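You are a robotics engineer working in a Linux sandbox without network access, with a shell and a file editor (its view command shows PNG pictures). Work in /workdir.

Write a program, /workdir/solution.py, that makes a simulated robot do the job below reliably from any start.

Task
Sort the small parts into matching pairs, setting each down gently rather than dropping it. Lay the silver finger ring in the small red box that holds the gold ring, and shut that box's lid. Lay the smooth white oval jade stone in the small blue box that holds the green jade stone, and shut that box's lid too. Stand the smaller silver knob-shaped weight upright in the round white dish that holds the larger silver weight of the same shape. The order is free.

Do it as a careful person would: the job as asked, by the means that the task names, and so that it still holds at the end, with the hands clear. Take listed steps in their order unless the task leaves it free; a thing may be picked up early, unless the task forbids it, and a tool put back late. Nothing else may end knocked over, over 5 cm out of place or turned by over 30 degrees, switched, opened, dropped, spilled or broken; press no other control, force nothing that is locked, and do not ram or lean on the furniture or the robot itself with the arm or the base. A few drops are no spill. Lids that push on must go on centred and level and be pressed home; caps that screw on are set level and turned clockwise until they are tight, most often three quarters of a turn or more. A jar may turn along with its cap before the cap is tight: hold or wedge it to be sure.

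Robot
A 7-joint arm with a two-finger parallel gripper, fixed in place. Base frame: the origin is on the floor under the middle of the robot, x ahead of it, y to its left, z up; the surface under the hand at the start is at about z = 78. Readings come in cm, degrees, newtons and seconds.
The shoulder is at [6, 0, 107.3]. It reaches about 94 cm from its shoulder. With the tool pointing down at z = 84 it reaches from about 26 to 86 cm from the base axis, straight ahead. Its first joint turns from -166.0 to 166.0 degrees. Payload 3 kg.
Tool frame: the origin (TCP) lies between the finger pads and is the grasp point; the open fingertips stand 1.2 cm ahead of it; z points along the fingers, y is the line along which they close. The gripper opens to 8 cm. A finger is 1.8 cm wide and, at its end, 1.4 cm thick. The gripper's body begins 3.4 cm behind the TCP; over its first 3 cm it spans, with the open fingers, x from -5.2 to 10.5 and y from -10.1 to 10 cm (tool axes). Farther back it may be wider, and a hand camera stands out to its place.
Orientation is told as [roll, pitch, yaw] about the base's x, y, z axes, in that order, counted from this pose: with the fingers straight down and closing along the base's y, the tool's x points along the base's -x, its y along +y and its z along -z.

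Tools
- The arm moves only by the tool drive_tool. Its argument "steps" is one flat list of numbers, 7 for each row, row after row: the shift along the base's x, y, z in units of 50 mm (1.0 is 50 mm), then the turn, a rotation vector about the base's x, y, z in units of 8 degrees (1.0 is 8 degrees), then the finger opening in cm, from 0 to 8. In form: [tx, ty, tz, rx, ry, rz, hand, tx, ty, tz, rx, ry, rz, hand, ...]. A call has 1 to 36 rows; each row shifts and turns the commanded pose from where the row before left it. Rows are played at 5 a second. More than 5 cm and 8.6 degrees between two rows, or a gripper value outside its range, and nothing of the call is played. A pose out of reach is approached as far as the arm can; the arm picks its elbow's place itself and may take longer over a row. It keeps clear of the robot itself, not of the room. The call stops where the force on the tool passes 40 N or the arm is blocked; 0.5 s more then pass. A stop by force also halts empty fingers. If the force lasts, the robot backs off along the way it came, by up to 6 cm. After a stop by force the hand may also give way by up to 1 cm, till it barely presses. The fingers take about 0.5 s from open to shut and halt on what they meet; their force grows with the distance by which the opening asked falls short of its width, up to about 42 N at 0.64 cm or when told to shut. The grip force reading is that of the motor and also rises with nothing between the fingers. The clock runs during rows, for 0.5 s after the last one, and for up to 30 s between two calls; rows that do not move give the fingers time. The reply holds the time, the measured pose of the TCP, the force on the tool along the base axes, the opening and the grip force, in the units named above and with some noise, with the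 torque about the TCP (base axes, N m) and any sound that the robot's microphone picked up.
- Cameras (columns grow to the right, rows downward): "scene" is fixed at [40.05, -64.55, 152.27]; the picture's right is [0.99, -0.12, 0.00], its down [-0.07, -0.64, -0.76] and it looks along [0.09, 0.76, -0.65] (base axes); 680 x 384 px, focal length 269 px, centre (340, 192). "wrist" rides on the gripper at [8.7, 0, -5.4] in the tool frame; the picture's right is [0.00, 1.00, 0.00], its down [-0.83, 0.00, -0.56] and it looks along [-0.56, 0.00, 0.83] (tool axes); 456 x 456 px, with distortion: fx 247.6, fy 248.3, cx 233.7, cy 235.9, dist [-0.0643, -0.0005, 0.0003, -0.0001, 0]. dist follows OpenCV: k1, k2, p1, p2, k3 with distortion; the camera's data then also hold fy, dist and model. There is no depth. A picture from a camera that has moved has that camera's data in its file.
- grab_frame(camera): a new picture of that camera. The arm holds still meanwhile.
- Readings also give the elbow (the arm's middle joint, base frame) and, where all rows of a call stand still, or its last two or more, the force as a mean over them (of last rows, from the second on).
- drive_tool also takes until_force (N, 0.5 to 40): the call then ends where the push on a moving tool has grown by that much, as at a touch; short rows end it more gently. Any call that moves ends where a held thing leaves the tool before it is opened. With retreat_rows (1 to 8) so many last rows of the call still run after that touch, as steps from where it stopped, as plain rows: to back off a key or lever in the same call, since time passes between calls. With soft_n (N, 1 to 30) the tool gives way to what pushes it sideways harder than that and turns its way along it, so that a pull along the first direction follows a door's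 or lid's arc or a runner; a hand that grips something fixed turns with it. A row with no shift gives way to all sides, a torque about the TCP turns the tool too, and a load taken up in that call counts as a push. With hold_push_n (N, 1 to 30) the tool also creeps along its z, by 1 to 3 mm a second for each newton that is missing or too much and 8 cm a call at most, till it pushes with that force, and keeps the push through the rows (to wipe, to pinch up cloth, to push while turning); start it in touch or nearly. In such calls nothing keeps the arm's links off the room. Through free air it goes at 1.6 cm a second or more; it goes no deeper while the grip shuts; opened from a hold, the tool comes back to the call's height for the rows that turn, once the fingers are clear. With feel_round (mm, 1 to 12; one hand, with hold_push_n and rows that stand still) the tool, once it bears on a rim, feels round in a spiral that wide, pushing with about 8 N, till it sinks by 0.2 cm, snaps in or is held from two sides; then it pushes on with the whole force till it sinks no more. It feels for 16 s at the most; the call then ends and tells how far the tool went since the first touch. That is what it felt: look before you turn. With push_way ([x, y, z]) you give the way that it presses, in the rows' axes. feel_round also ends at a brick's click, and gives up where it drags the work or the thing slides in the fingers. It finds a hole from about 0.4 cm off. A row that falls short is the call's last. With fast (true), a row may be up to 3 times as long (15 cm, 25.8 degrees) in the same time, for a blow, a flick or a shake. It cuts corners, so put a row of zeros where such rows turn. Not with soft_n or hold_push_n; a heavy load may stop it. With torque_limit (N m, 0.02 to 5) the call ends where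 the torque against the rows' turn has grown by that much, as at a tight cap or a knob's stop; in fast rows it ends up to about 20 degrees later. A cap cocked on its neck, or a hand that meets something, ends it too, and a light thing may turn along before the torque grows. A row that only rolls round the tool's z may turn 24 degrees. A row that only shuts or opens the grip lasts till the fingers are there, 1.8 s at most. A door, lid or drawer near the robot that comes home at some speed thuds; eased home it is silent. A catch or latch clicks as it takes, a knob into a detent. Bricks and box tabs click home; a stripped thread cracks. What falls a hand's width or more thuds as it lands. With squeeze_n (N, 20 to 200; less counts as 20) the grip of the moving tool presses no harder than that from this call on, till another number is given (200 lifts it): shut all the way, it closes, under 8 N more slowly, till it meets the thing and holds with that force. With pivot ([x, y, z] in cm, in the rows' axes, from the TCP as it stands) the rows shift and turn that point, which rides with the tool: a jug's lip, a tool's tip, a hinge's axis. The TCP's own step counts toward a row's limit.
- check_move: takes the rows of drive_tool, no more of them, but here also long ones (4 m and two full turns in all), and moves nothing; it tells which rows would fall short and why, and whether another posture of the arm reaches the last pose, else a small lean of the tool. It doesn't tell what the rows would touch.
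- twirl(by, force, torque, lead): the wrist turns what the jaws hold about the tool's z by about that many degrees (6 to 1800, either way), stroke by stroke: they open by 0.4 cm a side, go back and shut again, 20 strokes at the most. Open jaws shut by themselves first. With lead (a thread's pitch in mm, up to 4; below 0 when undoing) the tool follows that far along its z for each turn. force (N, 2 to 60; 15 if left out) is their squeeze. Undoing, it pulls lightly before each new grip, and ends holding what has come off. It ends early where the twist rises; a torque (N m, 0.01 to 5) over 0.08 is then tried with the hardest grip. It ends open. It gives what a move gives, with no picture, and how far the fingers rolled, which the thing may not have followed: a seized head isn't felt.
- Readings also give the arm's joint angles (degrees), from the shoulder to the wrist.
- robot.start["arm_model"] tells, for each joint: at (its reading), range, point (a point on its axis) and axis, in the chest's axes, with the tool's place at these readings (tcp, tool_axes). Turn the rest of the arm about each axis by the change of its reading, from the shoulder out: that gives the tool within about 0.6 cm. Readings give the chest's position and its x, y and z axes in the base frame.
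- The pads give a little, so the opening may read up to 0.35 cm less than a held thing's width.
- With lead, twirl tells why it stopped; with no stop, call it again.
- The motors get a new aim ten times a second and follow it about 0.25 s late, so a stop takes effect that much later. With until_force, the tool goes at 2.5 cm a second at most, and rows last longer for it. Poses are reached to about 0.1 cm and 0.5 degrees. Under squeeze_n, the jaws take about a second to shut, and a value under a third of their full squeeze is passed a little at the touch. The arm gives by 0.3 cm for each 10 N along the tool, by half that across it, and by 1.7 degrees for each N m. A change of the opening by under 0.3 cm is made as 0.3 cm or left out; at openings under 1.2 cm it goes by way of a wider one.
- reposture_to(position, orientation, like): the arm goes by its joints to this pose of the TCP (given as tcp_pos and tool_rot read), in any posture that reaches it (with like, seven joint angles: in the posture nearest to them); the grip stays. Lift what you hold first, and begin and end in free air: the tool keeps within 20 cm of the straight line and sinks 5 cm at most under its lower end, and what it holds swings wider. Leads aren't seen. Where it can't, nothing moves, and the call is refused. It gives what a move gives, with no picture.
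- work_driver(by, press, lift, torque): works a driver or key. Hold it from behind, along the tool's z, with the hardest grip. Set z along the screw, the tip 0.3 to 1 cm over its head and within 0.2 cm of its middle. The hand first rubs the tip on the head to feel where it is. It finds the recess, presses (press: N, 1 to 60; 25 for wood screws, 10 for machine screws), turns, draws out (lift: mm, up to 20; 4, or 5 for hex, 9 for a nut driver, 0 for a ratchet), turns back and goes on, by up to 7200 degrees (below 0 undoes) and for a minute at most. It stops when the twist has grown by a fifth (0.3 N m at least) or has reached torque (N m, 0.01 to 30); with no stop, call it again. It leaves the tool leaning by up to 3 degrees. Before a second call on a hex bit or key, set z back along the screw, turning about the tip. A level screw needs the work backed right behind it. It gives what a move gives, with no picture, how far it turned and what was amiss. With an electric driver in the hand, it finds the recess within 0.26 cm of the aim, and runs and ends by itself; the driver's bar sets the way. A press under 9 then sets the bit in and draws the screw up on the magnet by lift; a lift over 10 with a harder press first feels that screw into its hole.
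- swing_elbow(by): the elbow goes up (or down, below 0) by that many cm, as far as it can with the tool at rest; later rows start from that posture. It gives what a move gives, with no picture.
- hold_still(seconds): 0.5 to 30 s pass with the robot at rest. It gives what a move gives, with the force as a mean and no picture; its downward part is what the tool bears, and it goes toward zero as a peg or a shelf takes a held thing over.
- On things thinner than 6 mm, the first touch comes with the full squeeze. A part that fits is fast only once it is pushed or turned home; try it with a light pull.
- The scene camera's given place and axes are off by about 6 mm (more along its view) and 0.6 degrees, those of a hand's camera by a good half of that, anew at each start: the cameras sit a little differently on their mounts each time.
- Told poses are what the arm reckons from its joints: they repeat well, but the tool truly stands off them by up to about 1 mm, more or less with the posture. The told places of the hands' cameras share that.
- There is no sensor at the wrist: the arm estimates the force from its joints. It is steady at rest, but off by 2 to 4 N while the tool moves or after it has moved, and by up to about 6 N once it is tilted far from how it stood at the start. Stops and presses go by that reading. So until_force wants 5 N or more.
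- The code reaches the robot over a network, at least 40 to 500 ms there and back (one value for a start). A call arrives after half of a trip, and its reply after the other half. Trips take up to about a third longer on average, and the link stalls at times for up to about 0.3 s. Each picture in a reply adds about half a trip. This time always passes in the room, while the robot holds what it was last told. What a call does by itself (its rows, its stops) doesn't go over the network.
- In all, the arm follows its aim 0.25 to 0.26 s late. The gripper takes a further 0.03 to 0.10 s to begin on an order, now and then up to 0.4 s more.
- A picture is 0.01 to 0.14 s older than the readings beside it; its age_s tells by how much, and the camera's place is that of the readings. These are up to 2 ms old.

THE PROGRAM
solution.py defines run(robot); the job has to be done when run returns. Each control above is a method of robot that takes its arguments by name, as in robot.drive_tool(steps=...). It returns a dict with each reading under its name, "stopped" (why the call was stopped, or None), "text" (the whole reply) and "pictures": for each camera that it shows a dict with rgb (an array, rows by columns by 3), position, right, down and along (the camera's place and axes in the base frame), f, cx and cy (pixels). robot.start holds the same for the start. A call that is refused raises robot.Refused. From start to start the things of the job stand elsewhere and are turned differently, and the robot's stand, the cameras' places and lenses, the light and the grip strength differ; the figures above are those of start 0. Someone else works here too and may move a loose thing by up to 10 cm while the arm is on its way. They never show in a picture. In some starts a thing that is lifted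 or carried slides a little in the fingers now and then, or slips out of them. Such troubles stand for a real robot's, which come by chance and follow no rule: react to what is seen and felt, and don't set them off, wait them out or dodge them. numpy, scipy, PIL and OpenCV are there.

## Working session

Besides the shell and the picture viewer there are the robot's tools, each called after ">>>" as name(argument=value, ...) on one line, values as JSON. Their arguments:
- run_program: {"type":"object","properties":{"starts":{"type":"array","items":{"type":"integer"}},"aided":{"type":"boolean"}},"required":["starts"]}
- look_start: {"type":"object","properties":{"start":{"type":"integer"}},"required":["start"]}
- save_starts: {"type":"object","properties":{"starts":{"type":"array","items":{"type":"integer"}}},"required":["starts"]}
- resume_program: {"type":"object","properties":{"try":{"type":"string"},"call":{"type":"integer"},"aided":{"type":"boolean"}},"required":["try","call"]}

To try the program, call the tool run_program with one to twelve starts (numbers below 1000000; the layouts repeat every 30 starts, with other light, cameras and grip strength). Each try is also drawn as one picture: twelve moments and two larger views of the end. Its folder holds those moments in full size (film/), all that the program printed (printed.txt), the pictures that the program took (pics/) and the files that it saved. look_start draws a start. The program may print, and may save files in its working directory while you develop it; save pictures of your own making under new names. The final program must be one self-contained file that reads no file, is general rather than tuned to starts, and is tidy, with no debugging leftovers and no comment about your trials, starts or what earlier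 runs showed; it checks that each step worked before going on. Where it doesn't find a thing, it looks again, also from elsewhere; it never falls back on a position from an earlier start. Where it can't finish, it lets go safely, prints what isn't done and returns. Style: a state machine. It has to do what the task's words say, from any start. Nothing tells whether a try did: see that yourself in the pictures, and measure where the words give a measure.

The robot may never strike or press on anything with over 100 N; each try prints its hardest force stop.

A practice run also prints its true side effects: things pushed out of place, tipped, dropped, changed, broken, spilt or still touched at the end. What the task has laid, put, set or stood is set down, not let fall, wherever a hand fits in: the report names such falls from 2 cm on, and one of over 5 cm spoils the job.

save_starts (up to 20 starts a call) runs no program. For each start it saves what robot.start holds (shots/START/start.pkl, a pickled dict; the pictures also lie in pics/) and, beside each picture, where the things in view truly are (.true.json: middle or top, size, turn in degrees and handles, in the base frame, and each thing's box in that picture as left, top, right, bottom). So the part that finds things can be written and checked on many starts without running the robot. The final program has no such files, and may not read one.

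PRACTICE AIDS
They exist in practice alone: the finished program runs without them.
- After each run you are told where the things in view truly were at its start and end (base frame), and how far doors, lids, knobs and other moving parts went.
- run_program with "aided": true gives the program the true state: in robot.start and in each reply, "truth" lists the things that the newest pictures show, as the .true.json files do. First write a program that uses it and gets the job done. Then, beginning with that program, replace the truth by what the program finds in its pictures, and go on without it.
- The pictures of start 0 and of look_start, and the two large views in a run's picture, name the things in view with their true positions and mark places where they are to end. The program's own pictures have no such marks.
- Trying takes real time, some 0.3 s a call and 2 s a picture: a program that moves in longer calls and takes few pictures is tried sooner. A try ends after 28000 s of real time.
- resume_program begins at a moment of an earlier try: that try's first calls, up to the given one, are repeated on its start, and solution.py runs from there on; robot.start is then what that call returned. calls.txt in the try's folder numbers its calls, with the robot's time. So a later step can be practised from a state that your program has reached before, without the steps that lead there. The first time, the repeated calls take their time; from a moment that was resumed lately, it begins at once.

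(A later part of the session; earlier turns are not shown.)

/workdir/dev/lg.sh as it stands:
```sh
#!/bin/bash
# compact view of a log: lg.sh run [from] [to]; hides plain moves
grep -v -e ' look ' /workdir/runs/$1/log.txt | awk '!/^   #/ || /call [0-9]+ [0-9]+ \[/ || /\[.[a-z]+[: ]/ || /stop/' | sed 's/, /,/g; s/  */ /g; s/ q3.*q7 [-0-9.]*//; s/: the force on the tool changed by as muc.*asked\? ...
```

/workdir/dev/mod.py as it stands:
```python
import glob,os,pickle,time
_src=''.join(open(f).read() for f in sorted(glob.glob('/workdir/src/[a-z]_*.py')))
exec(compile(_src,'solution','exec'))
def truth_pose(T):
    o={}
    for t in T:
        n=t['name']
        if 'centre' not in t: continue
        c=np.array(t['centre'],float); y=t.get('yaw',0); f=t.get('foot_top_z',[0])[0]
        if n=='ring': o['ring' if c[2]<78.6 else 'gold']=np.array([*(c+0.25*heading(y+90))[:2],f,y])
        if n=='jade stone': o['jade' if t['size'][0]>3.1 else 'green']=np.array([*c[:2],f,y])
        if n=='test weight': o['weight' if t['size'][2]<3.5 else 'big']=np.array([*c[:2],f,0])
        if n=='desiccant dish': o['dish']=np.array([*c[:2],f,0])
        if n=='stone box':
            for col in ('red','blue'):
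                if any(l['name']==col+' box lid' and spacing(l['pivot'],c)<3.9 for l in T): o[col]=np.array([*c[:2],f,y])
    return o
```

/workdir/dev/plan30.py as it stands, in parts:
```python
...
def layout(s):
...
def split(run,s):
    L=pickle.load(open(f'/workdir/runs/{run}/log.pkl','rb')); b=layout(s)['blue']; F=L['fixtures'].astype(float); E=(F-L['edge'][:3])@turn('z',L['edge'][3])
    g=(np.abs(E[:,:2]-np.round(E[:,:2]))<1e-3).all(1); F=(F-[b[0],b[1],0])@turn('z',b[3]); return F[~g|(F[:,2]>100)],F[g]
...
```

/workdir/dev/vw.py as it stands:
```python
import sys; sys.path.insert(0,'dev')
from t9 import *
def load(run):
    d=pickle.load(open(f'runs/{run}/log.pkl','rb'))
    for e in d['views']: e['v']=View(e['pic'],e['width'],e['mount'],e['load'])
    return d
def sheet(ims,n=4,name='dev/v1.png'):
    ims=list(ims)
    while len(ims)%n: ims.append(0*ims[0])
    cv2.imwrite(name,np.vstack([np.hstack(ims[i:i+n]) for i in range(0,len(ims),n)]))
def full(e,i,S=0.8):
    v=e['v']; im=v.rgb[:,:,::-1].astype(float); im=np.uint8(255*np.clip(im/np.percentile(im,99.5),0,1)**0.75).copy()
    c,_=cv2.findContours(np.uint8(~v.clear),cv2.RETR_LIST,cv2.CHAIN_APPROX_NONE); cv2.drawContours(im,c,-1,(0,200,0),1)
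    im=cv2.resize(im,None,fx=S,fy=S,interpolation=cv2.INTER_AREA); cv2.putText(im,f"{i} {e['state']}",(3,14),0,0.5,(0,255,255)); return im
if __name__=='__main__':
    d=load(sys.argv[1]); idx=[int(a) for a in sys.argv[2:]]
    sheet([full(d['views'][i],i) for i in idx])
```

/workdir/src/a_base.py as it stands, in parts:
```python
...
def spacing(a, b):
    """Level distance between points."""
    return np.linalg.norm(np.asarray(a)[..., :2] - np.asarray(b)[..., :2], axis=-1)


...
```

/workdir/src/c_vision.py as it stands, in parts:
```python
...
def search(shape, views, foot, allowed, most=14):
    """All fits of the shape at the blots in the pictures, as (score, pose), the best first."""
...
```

>>> run_program(starts=[60,34,41,43,50,44], aided=true)

```text
start 60: the program ran to its end; ended at 365 s after 138 calls; force stops 0; side effects: none; picture: runs/025_start60/film.png
truly, at the start (base frame, cm): ring middle [35.4, 52.1, 78.4], turned -166.0 degrees; stone box middle [20.8, 65.8, 79.3], turned 60.0 degrees; red box lid middle [16.2, 68.5, 84.5], turned to 105.0 degrees (shut 0.0, open 105.0); jade stone middle [30.4, 81.3, 78.9], turned 148.0 degrees; stone box middle [47.0, 59.0, 79.3], turned 0.0 degrees; blue box lid middle [47.0, 64.3, 84.5], turned to 105.0 degrees (shut 0.0, open 105.0); test weight middle [57.8, 61.2, 79.6], turned -152.0 degrees; gel dish top [65.0, 59.0, 78.4], turned 0.0 degrees; zoom knob middle [-4.9, 70.9, 111.9], turned to 0.0 degrees (shut 0.0, open 180.0); focus knob middle [-9.8, 68.5, 97.7], turned to -0.8 degrees (shut -90.0, open 180.0); microscope head middle [-11.1, 75.2, 112.2], slid to -0.0 (shut -0.6, open 1.2); microscope lamp switch middle [-2.8, 64.4, 81.5], turned to -12.0 degrees (shut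 -12.0, open 12.0); gem microscope middle [-8.7, 80.5, 91.1], turned 0.0 degrees
truly, at the end (base frame, cm): stone box middle [20.9, 65.9, 79.3], turned 59.0 degrees; red box lid middle [21.3, 65.7, 81.4], turned to -0.0 degrees (shut 0.0, open 105.0); jade stone middle [30.9, 80.9, 78.9], turned 132.0 degrees; stone box middle [47.0, 59.0, 79.3], turned 0.0 degrees; blue box lid middle [47.0, 64.3, 84.5], turned to 105.0 degrees (shut 0.0, open 105.0); test weight middle [66.0, 60.2, 80.0], turned -110.0 degrees; gel dish top [65.0, 59.1, 78.4], turned 1.0 degrees; citrine stone middle [35.7, 80.8, 79.0], turned -165.0 degrees; amethyst stone middle [36.5, 76.0, 79.1], turned 7.0 degrees; sorting tray middle [39.0, 78.5, 78.6], turned 0.0 degrees; test ticket middle [22.0, 78.5, 78.0], turned 3.0 degrees; quartz stone middle [42.4, 80.7, 79.0], turned -118.0 degrees; ruby stone middle [41.4, 75.6, 79.0], turned 54.0 degrees; sapphire stone middle [47.5, 81.3, 78.9], turned -71.0 degrees; crumpled tissue middle [46.7, 89.1, 78.8]; turquoise stone middle [48.0, 76.2, 78.8], turned 101.0 degrees
truly, parts that move: red box lid turns from 0 (shut) to 105 (open) degrees: 105 at the start, -0 to 105 on the way, -0 at the end; blue box lid turns from 0 (shut) to 105 (open) degrees: 105 at the start, 105 to 105 on the way, 105 at the end; zoom knob turns from 0 (shut) to 180 (open) degrees: 0 at the start, 0 to 0 on the way, 0 at the end; focus knob turns from -90 (shut) to 180 (open) degrees: -0.8 at the start, -0.8 to -0.8 on the way, -0.8 at the end; microscope head slides from -6 (shut) to 12 (open) mm: -0 at the start, -0 to -0 on the way, -0 at the end; microscope lamp switch turns from -12 (shut) to 12 (open) degrees: -12 at the start, -12 to -12 on the way,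 -12 at the end; cabinet plus button slides from 0 (shut) to 2 (open) mm: -0 at the start, -0 to -0 on the way, -0 at the end; cabinet minus button slides from 0 (shut) to 2 (open) mm: -0 at the start, -0 to -0 on the way, -0 at the end
pick: there is no free way
pick: there is no free way
pick: there is no free way
pick: there is no free way
pick: there is no free way
pick: there is no free way
Not done: the white jade is not in the blue box.
Not done: the blue box is not shut.

start 34: the program ran to its end; ended at 492 s after 207 calls; force stops 0; side effects: none; picture: runs/025_start34/film.png
truly, at the start (base frame, cm): ring middle [49.3, 53.3, 78.4], turned -63.0 degrees; stone box middle [8.6, 50.8, 79.3], turned -27.0 degrees; red box lid middle [11.1, 55.5, 84.5], turned to 105.0 degrees (shut 0.0, open 105.0); jade stone middle [25.4, 81.3, 78.9], turned 148.0 degrees; stone box middle [42.0, 59.0, 79.3], turned 0.0 degrees; blue box lid middle [42.0, 64.3, 84.5], turned to 105.0 degrees (shut 0.0, open 105.0); test weight middle [33.2, 67.5, 79.6], turned 154.0 degrees; gel dish top [60.0, 59.0, 78.4], turned 0.0 degrees; ring middle [7.4, 51.2, 78.8], turned -27.0 degrees; zoom knob middle [-9.9, 70.9, 111.9], turned to 0.0 degrees (shut 0.0, open 180.0); focus knob middle [-14.8, 68.5, 97.7], turned to -0.8 degrees (shut -90.0, open 180.0); microscope lamp switch middle [-7.8, 64.4, 81.5], turned to -12.0 degrees (shut -12.0, open 12.0); microscope head middle [-16.1, 75.2, 112.2], slid to -0.0 (shut -0.6, open 1.2)
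truly, at the end (base frame, cm): stone box middle [8.7, 50.8, 79.3], turned -27.0 degrees; red box lid middle [8.5, 50.4, 81.4], turned to -0.0 degrees (shut 0.0, open 105.0); stone box middle [42.1, 59.1, 79.3], turned 0.0 degrees; blue box lid middle [42.1, 58.6, 81.4], turned to -0.0 degrees (shut 0.0, open 105.0); test weight middle [61.3, 59.0, 80.0], turned -172.0 degrees; gel dish top [60.0, 59.0, 78.4], turned 0.0 degrees; turquoise stone middle [43.0, 76.2, 78.8], turned 101.0 degrees; ruby stone middle [36.4, 75.7, 79.0], turned 54.0 degrees; reference mirror middle [50.0, 75.0, 79.0], turned 0.0 degrees; amethyst stone middle [31.5, 76.1, 79.1], turned 7.0 degrees; test weight middle [58.5, 59.0, 80.4], turned 0.0 degrees; sorting tray middle [34.0, 78.6, 78.6], turned 0.0 degrees; quartz stone middle [37.4, 80.8, 79.0], turned -118.0 degrees; sapphire stone middle [42.5, 81.4, 78.9], turned -71.0 degrees; diamond tester power button middle [58.0, 75.5, 80.1], slid to -0.0 (shut 0.0, open 0.2); desiccant dish middle [60.0, 59.0, 80.0], turned 0.0 degrees
truly, parts that move: red box lid turns from 0 (shut) to 105 (open) degrees: 105 at the start, -0 to 105 on the way, -0 at the end; blue box lid turns from 0 (shut) to 105 (open) degrees: 105 at the start, -0 to 105 on the way, -0 at the end; zoom knob turns from 0 (shut) to 180 (open) degrees: 0 at the start, 0 to 0 on the way, 0 at the end; focus knob turns from -90 (shut) to 180 (open) degrees: -0.8 at the start, -0.8 to -0.8 on the way, -0.8 at the end; microscope lamp switch turns from -12 (shut) to 12 (open) degrees: -12 at the start, -12 to -12 on the way, -12 at the end; microscope head slides from -6 (shut) to 12 (open) mm: -0 at the start, -0 to -0 on the way, -0 at the end; cabinet plus button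 slides from 0 (shut) to 2 (open) mm: -0 at the start, -0 to -0 on the way, -0 at the end; cabinet minus button slides from 0 (shut) to 2 (open) mm: -0 at the start, -0 to -0 on the way, -0 at the end

start 41: the program ran to its end; ended at 379 s after 159 calls; force stops 0; side effects: none; picture: runs/025_start41/film.png
truly, at the start (base frame, cm): ring middle [26.2, 42.1, 78.4], turned -134.0 degrees; stone box middle [32.6, 60.4, 79.3], turned 66.0 degrees; red box lid middle [27.7, 62.5, 84.5], turned to 105.0 degrees (shut 0.0, open 105.0); jade stone middle [25.4, 76.3, 78.9], turned 148.0 degrees; stone box middle [42.0, 54.0, 79.3], turned 0.0 degrees; blue box lid middle [42.0, 59.3, 84.5], turned to 105.0 degrees (shut 0.0, open 105.0); test weight middle [68.9, 46.1, 79.6], turned -152.0 degrees; gel dish top [60.0, 54.0, 78.4], turned 0.0 degrees; zoom knob middle [-9.9, 65.9, 111.9], turned to 0.0 degrees (shut 0.0, open 180.0); focus knob middle [-14.8, 63.5, 97.7], turned to -0.8 degrees (shut -90.0, open 180.0); microscope head middle [-16.1, 70.2, 112.2], slid to -0.0 (shut -0.6, open 1.2); microscope lamp switch middle [-7.8, 59.4, 81.5], turned to -12.0 degrees (shut -12.0, open 12.0); gem microscope middle [-13.7, 75.5, 91.1], turned 0.0 degrees
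truly, at the end (base frame, cm): red box lid middle [33.1, 60.3, 81.4], turned to -0.0 degrees (shut 0.0, open 105.0); stone box middle [42.0, 54.1, 79.3], turned 0.0 degrees; blue box lid middle [42.0, 53.6, 81.4], turned to 0.0 degrees (shut 0.0, open 105.0); test weight middle [61.1, 53.5, 80.0], turned -125.0 degrees; gel dish top [60.0, 54.0, 78.4], turned 0.0 degrees; amethyst stone middle [31.5, 71.0, 79.1], turned 7.0 degrees; ruby stone middle [36.4, 70.6, 79.0], turned 54.0 degrees; sorting tray middle [34.0, 73.5, 78.6], turned 0.0 degrees; citrine stone middle [30.7, 75.8, 79.0], turned -165.0 degrees; test ticket middle [17.0, 73.5, 78.0], turned 3.0 degrees; quartz stone middle [37.4, 75.7, 79.0], turned -118.0 degrees; turquoise stone middle [43.0, 71.2, 78.8], turned 101.0 degrees; sapphire stone middle [42.5, 76.3, 78.9], turned -71.0 degrees; reference mirror middle [50.0, 70.0, 79.0], turned 0.0 degrees; crumpled tissue middle [41.7, 84.1, 78.8]; test weight middle [58.5, 54.0, 80.4], turned 0.0 degrees
truly, parts that move: red box lid turns from 0 (shut) to 105 (open) degrees: 105 at the start, -0 to 105 on the way, -0 at the end; blue box lid turns from 0 (shut) to 105 (open) degrees: 105 at the start, 0 to 105 on the way, 0 at the end; zoom knob turns from 0 (shut) to 180 (open) degrees: 0 at the start, 0 to 0 on the way, 0 at the end; focus knob turns from -90 (shut) to 180 (open) degrees: -0.8 at the start, -0.8 to -0.8 on the way, -0.8 at the end; microscope head slides from -6 (shut) to 12 (open) mm: -0 at the start, -0 to -0 on the way, -0 at the end; microscope lamp switch turns from -12 (shut) to 12 (open) degrees: -12 at the start, -12 to -12 on the way, -12 at the end; cabinet plus button slides from 0 (shut) to 2 (open) mm: -0 at the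 start, -0 to -0 on the way, -0 at the end; cabinet minus button slides from 0 (shut) to 2 (open) mm: -0 at the start, -0 to -0 on the way, -0 at the end

start 43: the program ran to its end; ended at 383 s after 155 calls; force stops 0; side effects: none; picture: runs/025_start43/film.png
truly, at the start (base frame, cm): ring middle [45.3, 41.9, 78.4], turned 13.0 degrees; stone box middle [31.1, 57.0, 79.3], turned 74.0 degrees; red box lid middle [26.0, 58.4, 84.5], turned to 105.0 degrees (shut 0.0, open 105.0); jade stone middle [25.4, 76.3, 78.9], turned 148.0 degrees; stone box middle [42.0, 54.0, 79.3], turned 0.0 degrees; blue box lid middle [42.0, 59.3, 84.5], turned to 105.0 degrees (shut 0.0, open 105.0); test weight middle [71.0, 54.9, 79.6], turned -45.0 degrees; gel dish top [60.0, 54.0, 78.4], turned 0.0 degrees
truly, at the end (base frame, cm): stone box middle [31.2, 57.2, 79.3], turned 74.0 degrees; red box lid middle [31.7, 57.0, 81.4], turned to -0.0 degrees (shut 0.0, open 105.0); stone box middle [42.1, 54.2, 79.3], turned 0.0 degrees; blue box lid middle [42.1, 53.7, 81.4], turned to -0.0 degrees (shut 0.0, open 105.0); test weight middle [61.2, 54.2, 80.0], turned -53.0 degrees; gel dish top [60.0, 54.0, 78.4], turned 0.0 degrees; test weight middle [58.5, 54.0, 80.4], turned 0.0 degrees; desiccant dish middle [60.0, 54.0, 80.0], turned 0.0 degrees; diamond tester power button middle [58.0, 70.5, 80.1], slid to -0.0 (shut 0.0, open 0.2); reference mirror middle [50.0, 70.0, 79.0], turned 0.0 degrees; diamond tester middle [63.1, 70.5, 79.0], turned 0.0 degrees; turquoise stone middle [43.0, 71.1, 78.8], turned 101.0 degrees; loupe middle [58.1, 77.3, 78.8], turned 12.0 degrees; ruby stone middle [36.4, 70.6, 79.0], turned 54.0 degrees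; sapphire stone middle [42.5, 76.3, 78.9], turned -71.0 degrees; rubber stamp middle [77.5, 71.0, 81.9], turned -17.0 degrees
truly, parts that move: red box lid turns from 0 (shut) to 105 (open) degrees: 105 at the start, -0 to 105 on the way, -0 at the end; blue box lid turns from 0 (shut) to 105 (open) degrees: 105 at the start, -0 to 105 on the way, -0 at the end; focus knob turns from -90 (shut) to 180 (open) degrees: -0.8 at the start, -0.8 to -0.8 on the way, -0.8 at the end; microscope lamp switch turns from -12 (shut) to 12 (open) degrees: -12 at the start, -12 to -12 on the way, -12 at the end; cabinet plus button slides from 0 (shut) to 2 (open) mm: -0 at the start, -0 to -0 on the way, -0 at the end; cabinet minus button slides from 0 (shut) to 2 (open) mm: -0 at the start, -0 to -0 on the way, -0 at the end; cabinet drying button slides from 0 (shut) to 2 (open) mm: -0 at the start, -0 to -0 on the way, -0 at the end; diamond tester power button slides from 0 (shut) to 2 (open) mm: -0 at the start, -0 to -0 on the way, -0 at the end

start 50: the program ran to its end; ended at 403 s after 188 calls; force stops 0; side effects: none; picture: runs/025_start50/film.png
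truly, at the start (base frame, cm): ring middle [49.2, 38.0, 78.4], turned 158.0 degrees; stone box middle [45.2, 28.5, 79.3], turned 12.0 degrees; red box lid middle [44.1, 33.7, 84.5], turned to 105.0 degrees (shut 0.0, open 105.0); jade stone middle [71.9, 43.1, 78.9], turned 103.0 degrees; stone box middle [67.9, 15.6, 79.3], turned -45.0 degrees; blue box lid middle [71.6, 19.3, 84.5], turned to 105.0 degrees (shut 0.0, open 105.0); test weight middle [75.4, 17.1, 79.6], turned 61.0 degrees; gel dish top [80.6, 2.9, 78.4], turned -45.0 degrees; zoom knob middle [39.6, 60.7, 111.9], turned to 0.0 degrees (shut 0.0, open 180.0); focus knob middle [34.4, 62.4, 97.7], turned to -0.8 degrees (shut -90.0, open 180.0); microscope head middle [38.2, 68.1, 112.2], slid to -0.0 (shut -0.6, open 1.2); microscope lamp switch middle [36.5, 54.6, 81.5], turned to -12.0 degrees (shut -12.0, open 12.0); ring middle [44.0, 28.1, 78.8], turned 12.0 degrees; gem microscope middle [43.7, 70.2, 91.1], turned -45.0 degrees
truly, at the end (base frame, cm): stone box middle [45.2, 28.5, 79.3], turned 11.0 degrees; red box lid middle [45.3, 28.1, 81.4], turned to 0.0 degrees (shut 0.0, open 105.0); stone box middle [68.0, 15.6, 79.3], turned -45.0 degrees; blue box lid middle [67.6, 15.3, 81.4], turned to -0.0 degrees (shut 0.0, open 105.0); test weight middle [80.8, 1.5, 80.0], turned 99.0 degrees; gel dish top [80.6, 2.9, 78.4], turned -45.0 degrees; test weight middle [79.6, 3.9, 80.4], turned -45.0 degrees; desiccant dish middle [80.6, 2.9, 80.0], turned -45.0 degrees; diamond tester power button middle [90.9, 15.9, 80.1], slid to -0.0 (shut 0.0, open 0.2); reference mirror middle [84.8, 21.2, 79.0], turned -45.0 degrees; diamond tester middle [94.4, 12.4, 79.0], turned -45.0 degrees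; turquoise stone middle [80.7, 27.0, 78.8], turned 56.0 degrees; loupe middle [95.7, 20.7, 78.8], turned -33.0 degrees; ruby stone middle [75.7, 31.3, 79.0], turned 9.0 degrees; sapphire stone middle [84.0, 31.0, 78.9], turned -116.0 degrees; rubber stamp middle [105.0, 2.5, 81.9], turned -62.0 degrees
truly, parts that move: red box lid turns from 0 (shut) to 105 (open) degrees: 105 at the start, 0 to 105 on the way, 0 at the end; blue box lid turns from 0 (shut) to 105 (open) degrees: 105 at the start, -0 to 105 on the way, -0 at the end; zoom knob turns from 0 (shut) to 180 (open) degrees: 0 at the start, 0 to 0 on the way, 0 at the end; focus knob turns from -90 (shut) to 180 (open) degrees: -0.8 at the start, -0.8 to -0.8 on the way, -0.8 at the end; microscope head slides from -6 (shut) to 12 (open) mm: -0 at the start, -0 to -0 on the way, -0 at the end; microscope lamp switch turns from -12 (shut) to 12 (open) degrees: -12 at the start, -12 to -12 on the way, -12 at the end; cabinet plus button slides from 0 (shut) to 2 (open) mm: -0 at the start, -0 to -0 on the way, -0 at the end; cabinet minus button slides from 0 (shut) to 2 (open) mm: -0 at the start, -0 to -0 on the way, -0 at the end

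start 44: the program ran to its end; ended at 571 s after 205 calls; force stops 0; side effects: none; picture: runs/025_start44/film.png
truly, at the start (base frame, cm): ring middle [58.5, -15.2, 78.4], turned 35.0 degrees; stone box middle [49.8, 1.1, 79.3], turned -63.0 degrees; red box lid middle [54.5, 3.5, 84.5], turned to 105.0 degrees (shut 0.0, open 105.0); jade stone middle [71.3, -20.4, 78.9], turned 58.0 degrees; stone box middle [49.0, -37.0, 79.3], turned -90.0 degrees; blue box lid middle [54.3, -37.0, 84.5], turned to 105.0 degrees (shut 0.0, open 105.0); test weight middle [57.2, -46.0, 79.6], turned -81.0 degrees; gel dish top [49.0, -55.0, 78.4], turned -90.0 degrees; jade stone middle [49.0, -36.0, 78.9], turned -90.0 degrees; test weight middle [49.0, -53.5, 80.4], turned -90.0 degrees; desiccant dish middle [49.0, -55.0, 80.0], turned -90.0 degrees; ruby stone middle [65.6, -31.4, 79.0], turned -36.0 degrees; turquoise stone middle [66.2, -38.0, 78.8], turned 11.0 degrees; amethyst stone middle [65.9, -26.5, 79.1], turned -83.0 degrees; reference mirror middle [65.0, -45.0, 79.0], turned -90.0 degrees; sorting tray middle [68.5, -29.0, 78.6], turned -90.0 degrees
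truly, at the end (base frame, cm): stone box middle [49.5, 0.9, 79.3], turned -62.0 degrees; red box lid middle [49.1, 0.7, 81.4], turned to -0.0 degrees (shut 0.0, open 105.0); test weight middle [49.0, -56.4, 80.0], turned -86.0 degrees; gel dish top [49.0, -55.0, 78.4], turned -90.0 degrees; test weight middle [49.0, -53.5, 80.4], turned -90.0 degrees; desiccant dish middle [49.0, -55.0, 80.0], turned -90.0 degrees; diamond tester middle [65.5, -58.1, 79.0], turned -90.0 degrees; diamond tester power button middle [65.5, -53.0, 80.1], slid to -0.0 (shut 0.0, open 0.2); rubber stamp middle [66.0, -72.5, 81.9], turned -107.0 degrees; reference mirror middle [65.0, -45.0, 79.0], turned -90.0 degrees; loupe middle [72.3, -53.1, 78.8], turned -78.0 degrees; ink pad middle [66.8, -85.0, 78.8], turned -180.0 degrees; jade bangle middle [78.0, -57.5, 78.6], turned -90.0 degrees; polishing cloth middle [79.9, -74.2, 78.1], its own corners [[72.8, -68.0, 78.1], [73.9, -80.8, 78.1], [86.6, -80.3, 78.1], [85.6, -67.5, 78.1]], 100% lying open; lid middle [91.0, -48.0, 87.4], turned -90.0 degrees
truly, parts that move: red box lid turns from 0 (shut) to 105 (open) degrees: 105 at the start, -0 to 105 on the way, -0 at the end; blue box lid turns from 0 (shut) to 105 (open) degrees: 105 at the start, -0 to 105 on the way, -0 at the end; focus knob turns from -90 (shut) to 180 (open) degrees: -0.8 at the start, -0.8 to -0.8 on the way, -0.8 at the end; microscope head slides from -6 (shut) to 12 (open) mm: -0 at the start, -0 to -0 on the way, -0 at the end; microscope lamp switch turns from -12 (shut) to 12 (open) degrees: -12 at the start, -12 to -12 on the way, -12 at the end; cabinet plus button slides from 0 (shut) to 2 (open) mm: -0 at the start, -0 to -0 on the way, -0 at the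 end; cabinet minus button slides from 0 (shut) to 2 (open) mm: -0 at the start, -0 to -0 on the way, -0 at the end; cabinet drying button slides from 0 (shut) to 2 (open) mm: -0 at the start, -0 to -0 on the way, -0 at the end
pick: the small weight has slipped out
```

```bash
cd /workdir; cat > dev/ev.sh <<'E'
#!/bin/bash
# events only
grep -v -e '^   #' /workdir/runs/$1/log.txt | grep -v -e ' look ' | sed 's/, /,/g; s/  */ /g; s/ tilt 0//;s/next - //;s/,0.0,0.0\]/]/' | cut -c1-150 | sed -n "${2:-1},${3:-400}p"
E
chmod +x dev/ev.sh; dev/ev.sh 025_start60 | awk '/== pick white/{f=1} f' | head -40; grep -A14 'square_up' runs/025_start60/log.txt | cut -c1-200 | head -30
```

```text
== pick white jade cpu 115
 plan 25.56 [30.77,81.53,79.98,-66.25,-35.0] 3.2
 find white jade OK 1.09 [30.48,81.45,78.4,-30.94] err [0.08,0.15,0.0,1.06]
 find tray OK 0.63 [39.11,78.51,78.0,0.0] next 0.2 err [0.11,0.01]
 plan 25.06 [30.43,81.52,79.98,-60.94,-40.0] 2.8
 still white jade True 0.82 [-0.02,0.0]
== square_up white jade cpu 121
== pick white jade cpu 121
 plan 15.98 [30.58,81.62,80.19,-70.86,-35.0] 2.7
!! SETBACK pick there is no free way
== recover white jade cpu 126
== choose white jade cpu 126
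== pick white jade cpu 131
 plan 15.98 [30.58,81.62,80.19,-70.86,-35.0] 2.7
!! SETBACK pick there is no free way
== recover white jade cpu 136
== choose white jade cpu 136
== pick white jade cpu 140
 plan 15.98 [30.58,81.62,80.19,-70.86,-35.0] 2.7
!! SETBACK pick there is no free way
== recover white jade cpu 144
== choose white jade cpu 144
== pick white jade cpu 149
 plan 15.98 [30.58,81.62,80.19,-70.86,-35.0] 2.7
!! SETBACK pick there is no free way
== recover white jade cpu 153
== choose white jade cpu 153
== pick white jade cpu 158
 plan 15.98 [30.58,81.62,80.19,-70.86,-35.0] 2.7
!! SETBACK pick there is no free way
== recover white jade cpu 162
== choose white jade cpu 162
== pick white jade cpu 166
 plan 15.98 [30.58,81.62,80.19,-70.86,-35.0] 2.7
!! SETBACK pick there is no free way
== recover white jade cpu 171
== choose white jade cpu 171
== finish white jade cpu 171
== square_up white jade cpu 121
   #130 t314 call 2  [30.4, 81.52, 80.23] [0.4, 40.1, -60.6] F [-0.6, 3.0, 1.4] w 1.72 0.1 q3 -3.4 q7 94.5 stopped in row 2: the held thing left the tool; the commande 
   #131 t314 call 2  [30.41, 81.53, 80.2] [0.4, 40.1, -60.6] F [-0.5, 3.2, 1.4] w 2.41 0.0 q3 -3.4 q7 94.5  
== pick white jade cpu 121
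  plan 15.98 [30.58, 81.62, 80.19, -70.86, -35.0] 2.7
   #132 t321 call 3  [30.44, 81.53, 82.25] [-0.2, 40.1, -61.1] F [-0.6, 3.9, -0.3] w 2.41 0.0 q3 -3.6 q7 95.4  
   #133 t322 call 6  [30.42, 81.47, 92.96] [-0.2, 40.1, -61.0] F [0.1, 2.4, -0.2] w 2.41 0.1 q3 -5.4 q7 100.6  
!! SETBACK pick there is no free way
== recover white jade cpu 126
   #134 t323 call 1  [30.44, 81.49, 92.95] [-0.2, 40.2, -61.0] F [0.3, 2.5, -0.2] w 2.41 0.1 q3 -5.3 q7 100.6  
== choose white jade cpu 126
== pick white jade cpu 131
  plan 15.98 [30.58, 81.62, 80.19, -70.86, -35.0] 2.7
!! SETBACK pick there is no free way
== recover white jade cpu 136
```

```bash
cd /workdir && for s in 34 50 44; do echo "--- $s"; dev/ev.sh 025_start$s | grep -e '==' -e '!!' -e 'NO' -e False | tr '\n' ';' | sed 's/== //g; s/cpu //g'; echo; done; dev/lg.sh 025_start44 | awk '/== pick small/{f=1} f' | head -70
```

```text
--- 34
survey 0; find large weight NO 0.17 [58.43,58.96,78.4,0.0] err [-0.07,-0.04];choose 56;pick silver ring 80;place silver ring 90;verify silver ring 93;choose silver ring 93;shut silver ring 105;choose silver ring 107;pick small weight 119;place small weight 140;verify small weight 145;choose small weight 145;pick white jade 147;square_up white jade 153;pick white jade 153;square_up white jade 160;pick white jade 160;square_up white jade 167;pick white jade 167;place white jade 174;verify white jade 178;choose white jade 178;shut white jade 178;choose white jade 180;finish white jade 180;
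--- 50
survey 0; find small weight NO 0.18 [84.6,21.56,78.2,0.0] next 0.11 err [9.2,4.46,0.2,0.0]; find small weight NO 0.16 [85.46,21.47,78.2,0.0] next 0.15 err [10.06,4.37,0.2,0.0]; find small weight NO 0.18 [90.28,36.65,78.2,0.0] next 0.13 err [14.88,19.55,0.2,0.0];choose 58;pick white jade 69;place white jade 78;verify white jade 80;choose white jade 81;shut white jade 83;choose white jade 84;pick silver ring 86;place silver ring 90;verify silver ring 94;choose silver ring 94;shut silver ring 94;choose silver ring 96;seek small weight 96;choose small weight 100;pick small weight 110;place small weight 127;verify small weight 130;choose small weight 130;finish small weight 130;
--- 44
survey 0;choose 57;pick silver ring 96;place silver ring 105;verify silver ring 107;choose silver ring 108;shut silver ring 139;choose silver ring 141;pick white jade 169;square_up white jade 182;pick white jade 182;place white jade 192;verify white jade 195;choose white jade 195;shut white jade 201;choose white jade 203;pick small weight 213;!! SETBACK pick the small weight has slipped out;recover small weight 234;choose small weight 235;pick small weight 244;place small weight 262;verify small weight 267;choose small weight 267;finish small weight 267;
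== pick small weight cpu 213
 plan 1.34 [57.1,-46.07,80.5,-80.0,5.0] 3.6
 find small weight OK 0.42 [57.13,-46.09,78.0,0.0] err [-0.07,-0.09]
 plan 0.86 [57.12,-46.04,80.5,-80.0,5.0] 3.6
 #170 t483 call 16 8 [57.12,-46.05,85.54] [0.2,-5.1,-79.7] F [0.6,0.3,1.2] w 3.56 0.0 
 still small weight True 0.4 [0.02,-0.07]
 #172 t487 call 17 6 [57.12,-46.06,80.55] [0.2,-5.1,-80.2] F [-0.8,-2.0,2.9] w 3.56 0.1 
 #174 t490 call 3 [57.13,-46.06,82.54] [0.1,-5.1,-80.1] F [0.6,-0.1,0.6] w 0.0 15.6 stopped in row 3: the held thing left the tool; the commande 
!! SETBACK pick the small weight has slipped out
== recover small weight cpu 234
 find small weight OK 0.25 [57.15,-46.09,78.2,0.0] next 0.17 err [-0.05,-0.09,0.2,0.0]
 find small weight OK 0.38 [57.15,-46.12,78.0,0.0] err [-0.05,-0.12]
== choose small weight cpu 235
== pick small weight cpu 244
 plan 0.89 [57.14,-46.06,80.5,-80.0,5.0] 3.6
 find small weight OK 0.43 [57.16,-46.04,78.0,0.0] err [-0.04,-0.04]
 plan 0.86 [57.16,-45.99,80.5,-80.0,5.0] 3.6
 #185 t532 call 16 8 [57.22,-46.03,85.48] [0.1,-4.9,-80.1] F [1.1,-1.3,4.0] w 3.63 0.0 
 still small weight True 0.39 [0.04,-0.11]
 #187 t537 call 17 6 [57.19,-45.99,80.55] [0.1,-4.9,-80.1] F [-0.1,0.8,4.2] w 3.63 0.0 
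== place small weight cpu 262
 plan 0.61 [49.02,-56.25,81.09,-82.5,5.0] 0.0
 find white dish OK 1.01 [48.91,-55.12,78.0,0.0] err [-0.09,-0.12]
 find large weight OK 0.3 [48.9,-53.67,78.4,0.0] err [-0.1,-0.17]
 plan 0.63 [48.91,-56.26,81.09,-90.0,5.0] 0.0
 #194 t554 call 14 8 [48.96,-56.28,86.14] [0.0,-4.9,-89.9] F [1.2,0.2,2.9] w 1.68 20.5 
 still white dish True 0.47 [0.03,0.06]
 #196 t559 call 23 6 [48.97,-56.35,80.95] [0.0,-4.9,-89.9] F [1.3,-0.6,2.9] w 1.68 20.0 stopped in row 23: the force on the tool changed by as much 
== verify small weight cpu 267
 find white dish OK 0.92 [48.96,-55.11,78.0,0.0] err [-0.04,-0.11]
 find small weight OK 0.33 [48.93,-56.47,78.4,0.0] err [-0.07,-0.07]
== choose small weight cpu 267
== finish small weight cpu 267
```

```bash
cd /workdir && dev/lg.sh 025_start34 | awk '/== pick white/{f=1} f' | head -64;  grep -e '^   #17[2-6] ' runs/025_start44/log.txt | cut -c1-250; dev/ev.sh 025_start50 | head -24
```

```text
== pick white jade cpu 147
 plan 20.18 [25.54,81.02,79.87,119.06,15.0] 2.8
 find white jade OK 1.08 [25.39,81.24,78.4,-30.94] err [-0.01,-0.06,0.0,1.06]
 find tray OK 0.64 [33.95,78.51,78.0,0.0] next 0.16 err [-0.05,0.01]
 plan 15.14 [25.68,81.03,79.87,119.06,15.0] 3.0
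 #128 t343 call 17 8 [25.67,81.01,84.87] [0.2,-14.9,119.1] F [0.1,-1.2,-0.2] w 3.17 0.0 
 still white jade True 0.62 [0.08,-0.1]
 #131 t349 call 18 6 [25.69,81.03,79.84] [0.1,-14.9,119.1] F [-0.5,-4.1,3.9] w 3.17 0.1 stopped in row 16: the force on the tool changed by as much 
== square_up white jade cpu 153
== pick white jade cpu 153
 plan 10.94 [25.4,81.17,79.92,99.13,15.0] 2.6
 find white jade OK 0.76 [25.41,81.38,78.45,119.13] err [0.01,-0.22,0.05,-4.87]
 find tray OK 0.65 [33.97,78.58,78.0,0.0] next 0.16 err [-0.03,0.08]
 plan 12.52 [25.42,81.31,79.92,99.13,15.0] 2.6
 #141 t370 call 17 8 [25.4,81.28,84.99] [0.0,-15.2,99.1] F [-0.3,-2.2,2.0] w 2.66 0.1 
 still white jade True 0.38 [0.0,-0.11]
 #144 t376 call 18 6 [25.44,81.29,79.83] [0.0,-14.7,99.1] F [0.1,-0.5,1.2] w 2.66 0.1 stopped in row 18: the force on the tool changed by as much 
== square_up white jade cpu 160
 #146 t377 call 2 [25.43,81.3,79.84] [-0.1,-14.7,99.1] F [-0.4,0.1,0.0] w 1.68 28.8 stopped in row 2: the held thing left the tool; the commande 
== pick white jade cpu 160
 plan 11.05 [25.44,81.55,79.91,79.07,15.0] 2.6
 find white jade OK 0.69 [25.32,81.75,78.44,107.51] err [-0.08,-0.05,0.04,0.51]
 find tray OK 0.74 [34.02,78.6,78.0,0.0] next 0.22 err [0.02,0.0]
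 plan 12.14 [25.31,81.68,79.91,87.51,15.0] 2.6
 #154 t395 call 17 8 [25.33,81.63,84.9] [0.0,-14.9,87.6] F [1.4,-2.3,-0.6] w 2.69 0.1 
 still white jade True 0.37 [0.02,-0.1]
 #157 t401 call 18 6 [25.35,81.74,79.86] [0.0,-14.8,87.6] F [1.2,-1.1,-0.8] w 2.69 0.3 stopped in row 16: the force on the tool changed by as much 
== square_up white jade cpu 167
== pick white jade cpu 167
 plan 11.29 [25.31,81.68,79.94,87.57,15.0] 2.6
 find white jade OK 0.8 [25.25,81.76,78.47,97.89] err [-0.05,-0.14,0.07,2.89]
 find tray OK 0.75 [34.02,78.61,78.0,0.0] next 0.19 err [0.02,0.01]
 plan 11.49 [25.25,81.69,79.94,87.89,15.0] 2.5
 #167 t421 call 17 8 [25.27,81.73,85.06] [0.2,-15.1,87.5] F [-0.3,-1.7,1.2] w 2.38 0.1 
 still white jade True 0.42 [0.02,-0.09]
 #170 t426 call 18 6 [25.24,81.71,79.85] [0.2,-15.0,88.0] F [-2.6,-2.5,2.7] w 2.35 0.1 stopped in row 16: the force on the tool changed by as much 
== place white jade cpu 174
 plan 7.4 [41.92,57.85,80.98,90.0,15.0] 0.0
 find blue box OK 0.72 tilt 105 [41.95,58.96,78.0,0.0] err [-0.05,-0.04]
 find green jade OK 0.8 [40.88,58.8,78.4,7.5] err [-0.12,-0.2,0.0,7.5]
 plan 7.3 [41.95,57.85,80.97,90.0,15.0] 0.0
 #179 t445 call 15 8 [41.99,57.86,85.91] [0.0,-15.2,89.8] F [-2.1,-0.4,1.3] w 1.68 18.0 
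 still blue box True 0.34 [-0.0,0.06]
 #181 t449 call 20 6 [41.92,57.85,80.95] [0.0,-15.2,89.8] F [-1.0,-2.8,0.6] w 1.68 18.1 
== verify white jade cpu 178
 find blue box OK 1.02 tilt 105 [41.92,58.96,78.0,0.0] err [-0.08,-0.04]
 find white jade OK 0.43 [42.3,58.44,78.4,50.62] err [-0.2,0.14,0.1,-0.38]
== choose white jade cpu 178
== shut white jade cpu 178
 plan 0.0 [41.92,67.5,87.9,90.0,0.0] 0.0
 find blue box OK 0.8 tilt 105 [41.95,58.93,78.0,0.0] err [-0.05,-0.07]
 plan 0.0 [41.95,67.47,87.9,90.0,0.0] 0.0
 #192 t464 call 1 8 [41.95,67.47,92.92] [-0.3,0.0,89.9] F [-0.2,-1.8,0.8] w 0.0 23.6 
 still blue box True 0.53 [-0.02,0.0]
 #194 t467 call 11 6 [41.95,67.47,87.82] [-0.3,0.0,89.9] F [-0.3,0.5,1.4] w 0.0 23.2 
 #195 t474 call 36 10 [41.97,58.15,84.92] [-0.3,0.0,90.0] F [0.4,-1.4,1.2] w 0.0 22.5 
 #196 t476 call 6 10 [41.95,57.55,83.48] [-0.3,0.0,89.9] F [-1.0,-2.0,1.9] w 0.0 22.7 
 #197 t480 call 20 14 [42.0,57.64,83.14] [-0.3,0.0,90.0] F [1.0,-1.3,5.9] w 0.0 22.7 stopped in row 14: the force on the tool changed by as much 
 #198 t483 call 17 22 [41.95,57.61,82.91] [0.0,-0.1,90.1] F [-0.7,-2.2,5.1] w 0.0 23.2 stopped in row 16: the force on the tool changed by as much ['heard: click']
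 find blue box OK 1.16 [42.01,59.01,78.0,0.0] next 0.2 err [-0.09,-0.09]
== choose white jade cpu 180
== finish white jade cpu 180
   #172 t487 call 17 6 [57.12, -46.06, 80.55] [0.2, -5.1, -80.2] F [-0.8, -2.0, 2.9] w 3.56 0.1 q3 -11.8 q7 34.4  
   #173 t488 call 2  [57.12, -46.06, 80.55] [0.1, -5.1, -80.1] F [-0.9, -2.1, 2.9] w 1.68 20.5 q3 -11.8 q7 34.4  
   #174 t490 call 3  [57.13, -46.06, 82.54] [0.1, -5.1, -80.1] F [0.6, -0.1, 0.6] w 0.0 15.6 q3 -12.3 q7 34.5 stopped in row 3: the held thing left the tool; the commande 
   #175 t492 call 6  [57.16, -46.06, 92.99] [0.1, -5.1, -80.1] F [2.8, -0.4, 1.0] w 0.0 15.9 q3 -14.5 q7 35.3  
   #176 t493 call 1  [57.16, -46.08, 92.97] [0.1, -5.1, -80.1] F [2.8, -0.5, 1.1] w 0.0 16.5 q3 -14.5 q7 35.3  
== survey cpu 0
 find blue box OK 0.49 tilt 105 [68.09,15.61,78.0,-45.0] next 0.18 err [0.19,0.01]
 find red box OK 0.6 tilt 105 [45.33,28.6,78.0,11.25] next 0.08 err [0.13,0.1,0.0,-0.75]
 find white dish OK 0.52 [80.73,2.78,78.0,0.0] next 0.33 err [0.13,-0.12]
 find green jade OK 0.84 [67.37,16.17,78.4,-43.12] err [0.17,-0.13,0.0,1.88]
 find gold ring OK 0.52 [44.1,28.29,78.4,14.06] err [0.15,-0.06,0.0,2.06]
 find large weight OK 0.32 [79.77,3.95,78.4,0.0] err [0.27,0.05]
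 find white jade OK 0.76 [72.12,43.15,78.2,-75.94] next 0.24 err [0.22,0.05,-0.2,1.06]
 find tray OK 0.83 [76.19,34.92,78.0,-45.0] next 0.19 err [0.19,-0.08]
 find white jade OK 1.1 [72.12,43.17,78.4,-76.88] err [0.22,0.07,0.0,0.12]
 find silver ring OK 0.48 [49.27,37.87,78.2,159.38] next 0.04 err [0.16,0.1,0.2,1.38]
 find silver ring OK 0.73 [49.29,37.85,78.0,159.38] err [0.18,0.08,0.0,1.38]
 find small weight NO 0.18 [84.6,21.56,78.2,0.0] next 0.11 err [9.2,4.46,0.2,0.0]
 find small weight NO 0.16 [85.46,21.47,78.2,0.0] next 0.15 err [10.06,4.37,0.2,0.0]
 find small weight NO 0.18 [90.28,36.65,78.2,0.0] next 0.13 err [14.88,19.55,0.2,0.0]
== choose cpu 58
== pick white jade cpu 69
 plan 14.71 [71.93,42.87,79.75,83.12,5.0] 2.6
 find white jade OK 1.07 [72.05,43.07,78.4,-77.81] err [0.15,-0.03,0.0,-0.81]
 find tray OK 0.72 [76.12,35.04,78.0,-45.0] next 0.18 err [0.12,0.04]
 plan 10.29 [71.97,42.76,79.75,77.19,5.0] 2.7
 still white jade True 0.69 [-0.02,-0.12]
== place white jade cpu 78
 plan 7.33 [67.0,14.28,80.71,45.0,5.0] 0.0
```

```bash
cd /workdir && python - <<'E'
import glob,re,numpy as np
for f in sorted(glob.glob('runs/0[12]*/log.txt')):
    st=''
    for l in open(f):
        if l.startswith('=='): st=l
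        m=re.search(r'call (1[6-9]) 6 \[(.*?)\] \[(.*?)\] F \[(.*?)\].*stopped in row',l)
        if m and 'pick' in st and 'weight' not in st:
            p=eval('['+m[2]+']'); r=eval('['+m[3]+']'); L=abs(r[1]); 
            print(f[5:16],st.split()[3],'lean',-r[1],'z',p[2],'ground',round(p[2]-1.2*np.cos(np.radians(L))-.9*np.sin(np.radians(L)),2),m[4])
E
grep -B6 '== square_up' runs/025_start60/log.txt | cut -c1-200; python dev/vw.py 025_start60 $(grep -B8 '== square_up' runs/025_start60/log.txt | grep -o 'look [0-9]*' | awk '{print $2-1, $2}')
```

```text
015_start3/ ring lean 4.7 z 79.3 ground 78.03 0.4, 0.5, 2.2
015_start3/ jade lean 15.2 z 79.83 ground 78.44 -0.5, 1.6, 1.8
017_start3/ jade lean 5.0 z 79.71 ground 78.44 2.3, -0.5, 2.7
017_start3/ ring lean 5.0 z 79.33 ground 78.06 -0.4, -0.7, 1.7
018_start0/ ring lean 5.1 z 79.33 ground 78.05 1.2, -0.3, 0.9
018_start0/ jade lean -30.3 z 79.93 ground 78.44 -0.2, 1.5, 0.6
018_start12 jade lean 10.2 z 79.64 ground 78.3 -1.1, -0.6, 2.4
018_start17 jade lean 4.9 z 80.43 ground 79.16 0.7, -1.7, -0.2
018_start17 jade lean 4.7 z 79.69 ground 78.42 -0.8, -0.9, 0.0
018_start17 ring lean 5.0 z 79.31 ground 78.04 -1.3, -1.3, 0.0
019_start21 ring lean -0.0 z 79.32 ground 78.12 -0.6, 0.1, 1.7
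019_start21 jade lean -29.9 z 80.03 ground 78.54 -1.7, -1.4, 0.9
019_start30 ring lean -0.2 z 79.14 ground 77.94 -1.2, -0.4, 0.4
019_start30 jade lean -30.2 z 79.82 ground 78.33 2.6, -3.2, 0.9
019_start42 jade lean -15.0 z 79.71 ground 78.32 -2.2, 0.4, 1.6
019_start42 ring lean 5.3 z 79.27 ground 77.99 -0.1, -0.4, 3.2
019_start42 ring lean 5.1 z 79.24 ground 77.96 -1.3, -0.7, 3.6
025_start34 ring lean -10.0 z 79.41 ground 78.07 0.5, -1.4, 1.5
025_start34 jade lean 14.9 z 79.84 ground 78.45 -0.5, -4.1, 3.9
025_start34 jade lean 14.7 z 79.83 ground 78.44 0.1, -0.5, 1.2
025_start34 jade lean 14.8 z 79.86 ground 78.47 1.2, -1.1, -0.8
025_start34 jade lean 15.0 z 79.85 ground 78.46 -2.6, -2.5, 2.7
025_start41 jade lean -0.1 z 79.64 ground 78.44 -1.0, 1.0, 0.9
025_start41 ring lean -0.0 z 79.22 ground 78.02 -0.3, 1.2, 1.1
025_start43 ring lean -0.1 z 79.21 ground 78.01 -0.3, 0.4, 1.7
025_start43 jade lean -0.0 z 79.56 ground 78.36 -1.8, 0.3, 2.4
025_start44 ring lean -0.0 z 79.26 ground 78.06 -0.6, 1.5, 3.1
025_start44 jade lean -15.2 z 79.82 ground 78.43 0.6, -0.4, 2.9
025_start44 jade lean -10.1 z 79.8 ground 78.46 0.9, -0.8, 3.6
025_start50 jade lean 4.9 z 79.74 ground 78.47 -0.4, 0.8, 0.8
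025_start50 ring lean 24.8 z 79.5 ground 78.03 -1.1, -0.5, 3.4
025_start60 ring lean 0.1 z 79.23 ground 78.03 -1.1, 0.6, 2.3
025_start60 jade lean -40.0 z 80.11 ground 78.61 -1.0, 1.6, 2.1
   #125 t306 call 17 8 [30.46, 81.51, 84.98] [-0.2, 40.0, -61.1] F [0.0, 1.8, 2.2] w 2.82 0.1 q3 -2.8 q7 97.0  
   #126 look 32
  still white jade True 0.82 [-0.02, 0.0]
   #127 t308 call 4  [30.44, 81.47, 81.86] [-0.2, 40.0, -61.1] F [-0.1, 3.0, 1.0] w 2.82 0.1 q3 -4.1 q7 95.3  
   #128 t311 call 18 6 [30.52, 81.52, 80.11] [-0.2, 40.0, -61.1] F [-1.0, 1.6, 2.1] w 2.82 0.2 q3 -3.7 q7 95.2 stopped in row 15: the force on the tool changed by as much  
   #129 t312 call 1  [30.35, 81.55, 80.22] [-0.2, 40.0, -61.1] F [-0.1, 2.3, 0.9] w 2.82 0.0 q3 -3.6 q7 95.2  
== square_up white jade cpu 121
```

View /workdir/dev/v1.png

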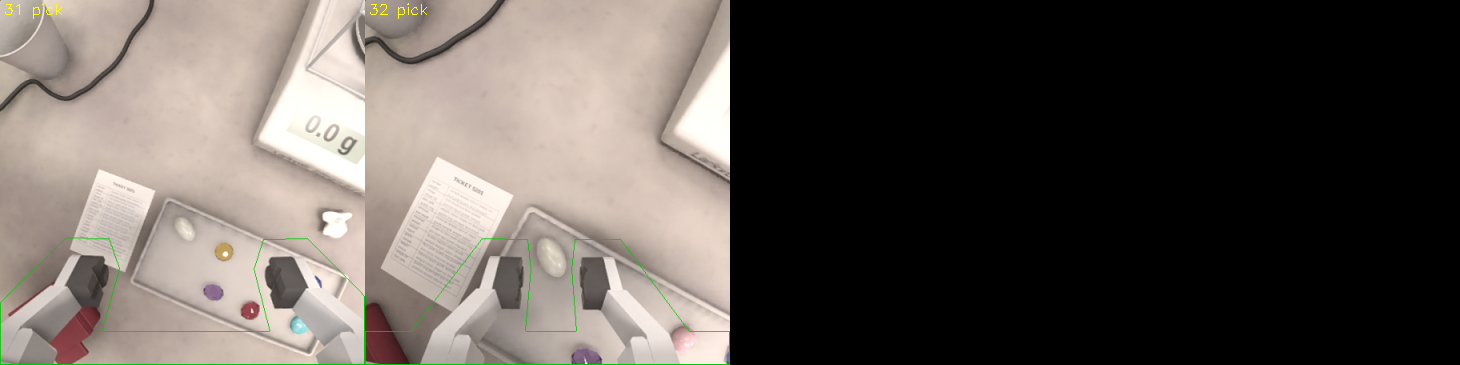

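```bash
cd /workdir && cat > dev/t32.py <<'E'
import sys,glob,pickle,numpy as np
for f in sorted(glob.glob('runs/'+sys.argv[1]+'*/log.pkl')):
    d=pickle.load(open(f,'rb')); last={}; out=[]
    for i,e in enumerate(d['views']):
        for k,p in e['truth'].items():
            if k in last and np.linalg.norm((p-last[k])[:2])>0.7: out.append(f"{k}@{i}{e['state']}:{np.round((p-last[k])[:2],1).tolist()}")
            last[k]=p
    print(f[5:16],*out)
E
python dev/t32.py '01[789]'; python dev/t32.py 025; ls runs/025_start60; cat runs/025_start60/printed.txt | head
```

```text
017_start3/ jade@23place:[-23.7, -16.7] weight@32place:[-3.0, -26.7] ring@37place:[-14.3, 9.1]
018_start0/ ring@20place:[-12.7, 13.1] jade@30pick:[-1.3, 1.2]
018_start12 weight@23place:[19.8, -18.9] jade@28place:[-4.6, -28.2]
018_start17 weight@32place:[10.2, 4.5] jade@39place:[16.5, -23.5] ring@47place:[-33.3, -15.0]
019_start21 ring@21place:[-35.7, 10.6] jade@29pick:[-1.1, 1.3] weight@32place:[-7.5, 1.7] weight@33place:[-0.6, -2.5]
019_start30 ring@20place:[-13.0, 12.9] jade@28pick:[-0.8, 1.8] weight@30place:[8.8, -2.4]
019_start42 jade@23place:[-5.0, -28.9] weight@31place:[19.9, -18.7] ring@36recover:[-2.3, 4.0] ring@39place:[-21.2, 14.2]
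025_start34 ring@22place:[-41.5, -4.0] weight@30place:[28.0, -8.7] jade@41place:[16.8, -23.8]
025_start41 weight@21place:[-8.0, 7.1] jade@26place:[16.9, -23.6] ring@34place:[7.9, 18.0]
025_start43 ring@20place:[-12.8, 14.4] ring@21place:[-0.7, 0.3] jade@28place:[16.8, -23.9] weight@36place:[-9.9, -0.7]
025_start44 ring@23place:[-10.2, 15.1] jade@33place:[-23.8, -16.8] weight@44place:[-8.1, -10.2]
025_start50 jade@24place:[-4.7, -28.5] ring@32place:[-3.6, -9.6] weight@47place:[5.4, -15.4]
025_start60 ring@20place:[-13.2, 13.0] weight@28place:[8.0, -1.1]
calls.txt
film
film.png
log.pkl
log.txt
pics
printed.txt
solution.py
pick: there is no free way
pick: there is no free way
pick: there is no free way
pick: there is no free way
pick: there is no free way
pick: there is no free way
Not done: the white jade is not in the blue box.
Not done: the blue box is not shut.
```

```bash
cd /workdir && cat > dev/t33.py <<'E'
import sys,re; sys.argv=sys.argv[:2]; pat=sys.argv[1]; sys.argv=sys.argv[:1]
exec(open('dev/plan30.py').read().split("if __name__")[0])
for f in sorted(glob.glob('runs/'+pat+'*/log.pkl')):
    d=pickle.load(open(f,'rb')); s=int(re.search(r'start(\d+)',f)[1]); o=layout(s%30); first={}
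    for e in d['views']:
        for k,p in e['truth'].items(): first.setdefault(k,p)
    print(f[5:16],[(k,np.round(first[k]-o[k],1).tolist()) for k in first if spacing(first[k],o[k])>0.4])
E
python dev/t33.py '01[789]'; python dev/t33.py 025
```

```text
017_start3/ []
018_start0/ []
018_start12 []
018_start17 []
019_start21 []
019_start30 []
019_start42 []
025_start34 []
025_start41 []
025_start43 []
025_start44 []
025_start50 []
025_start60 []
```

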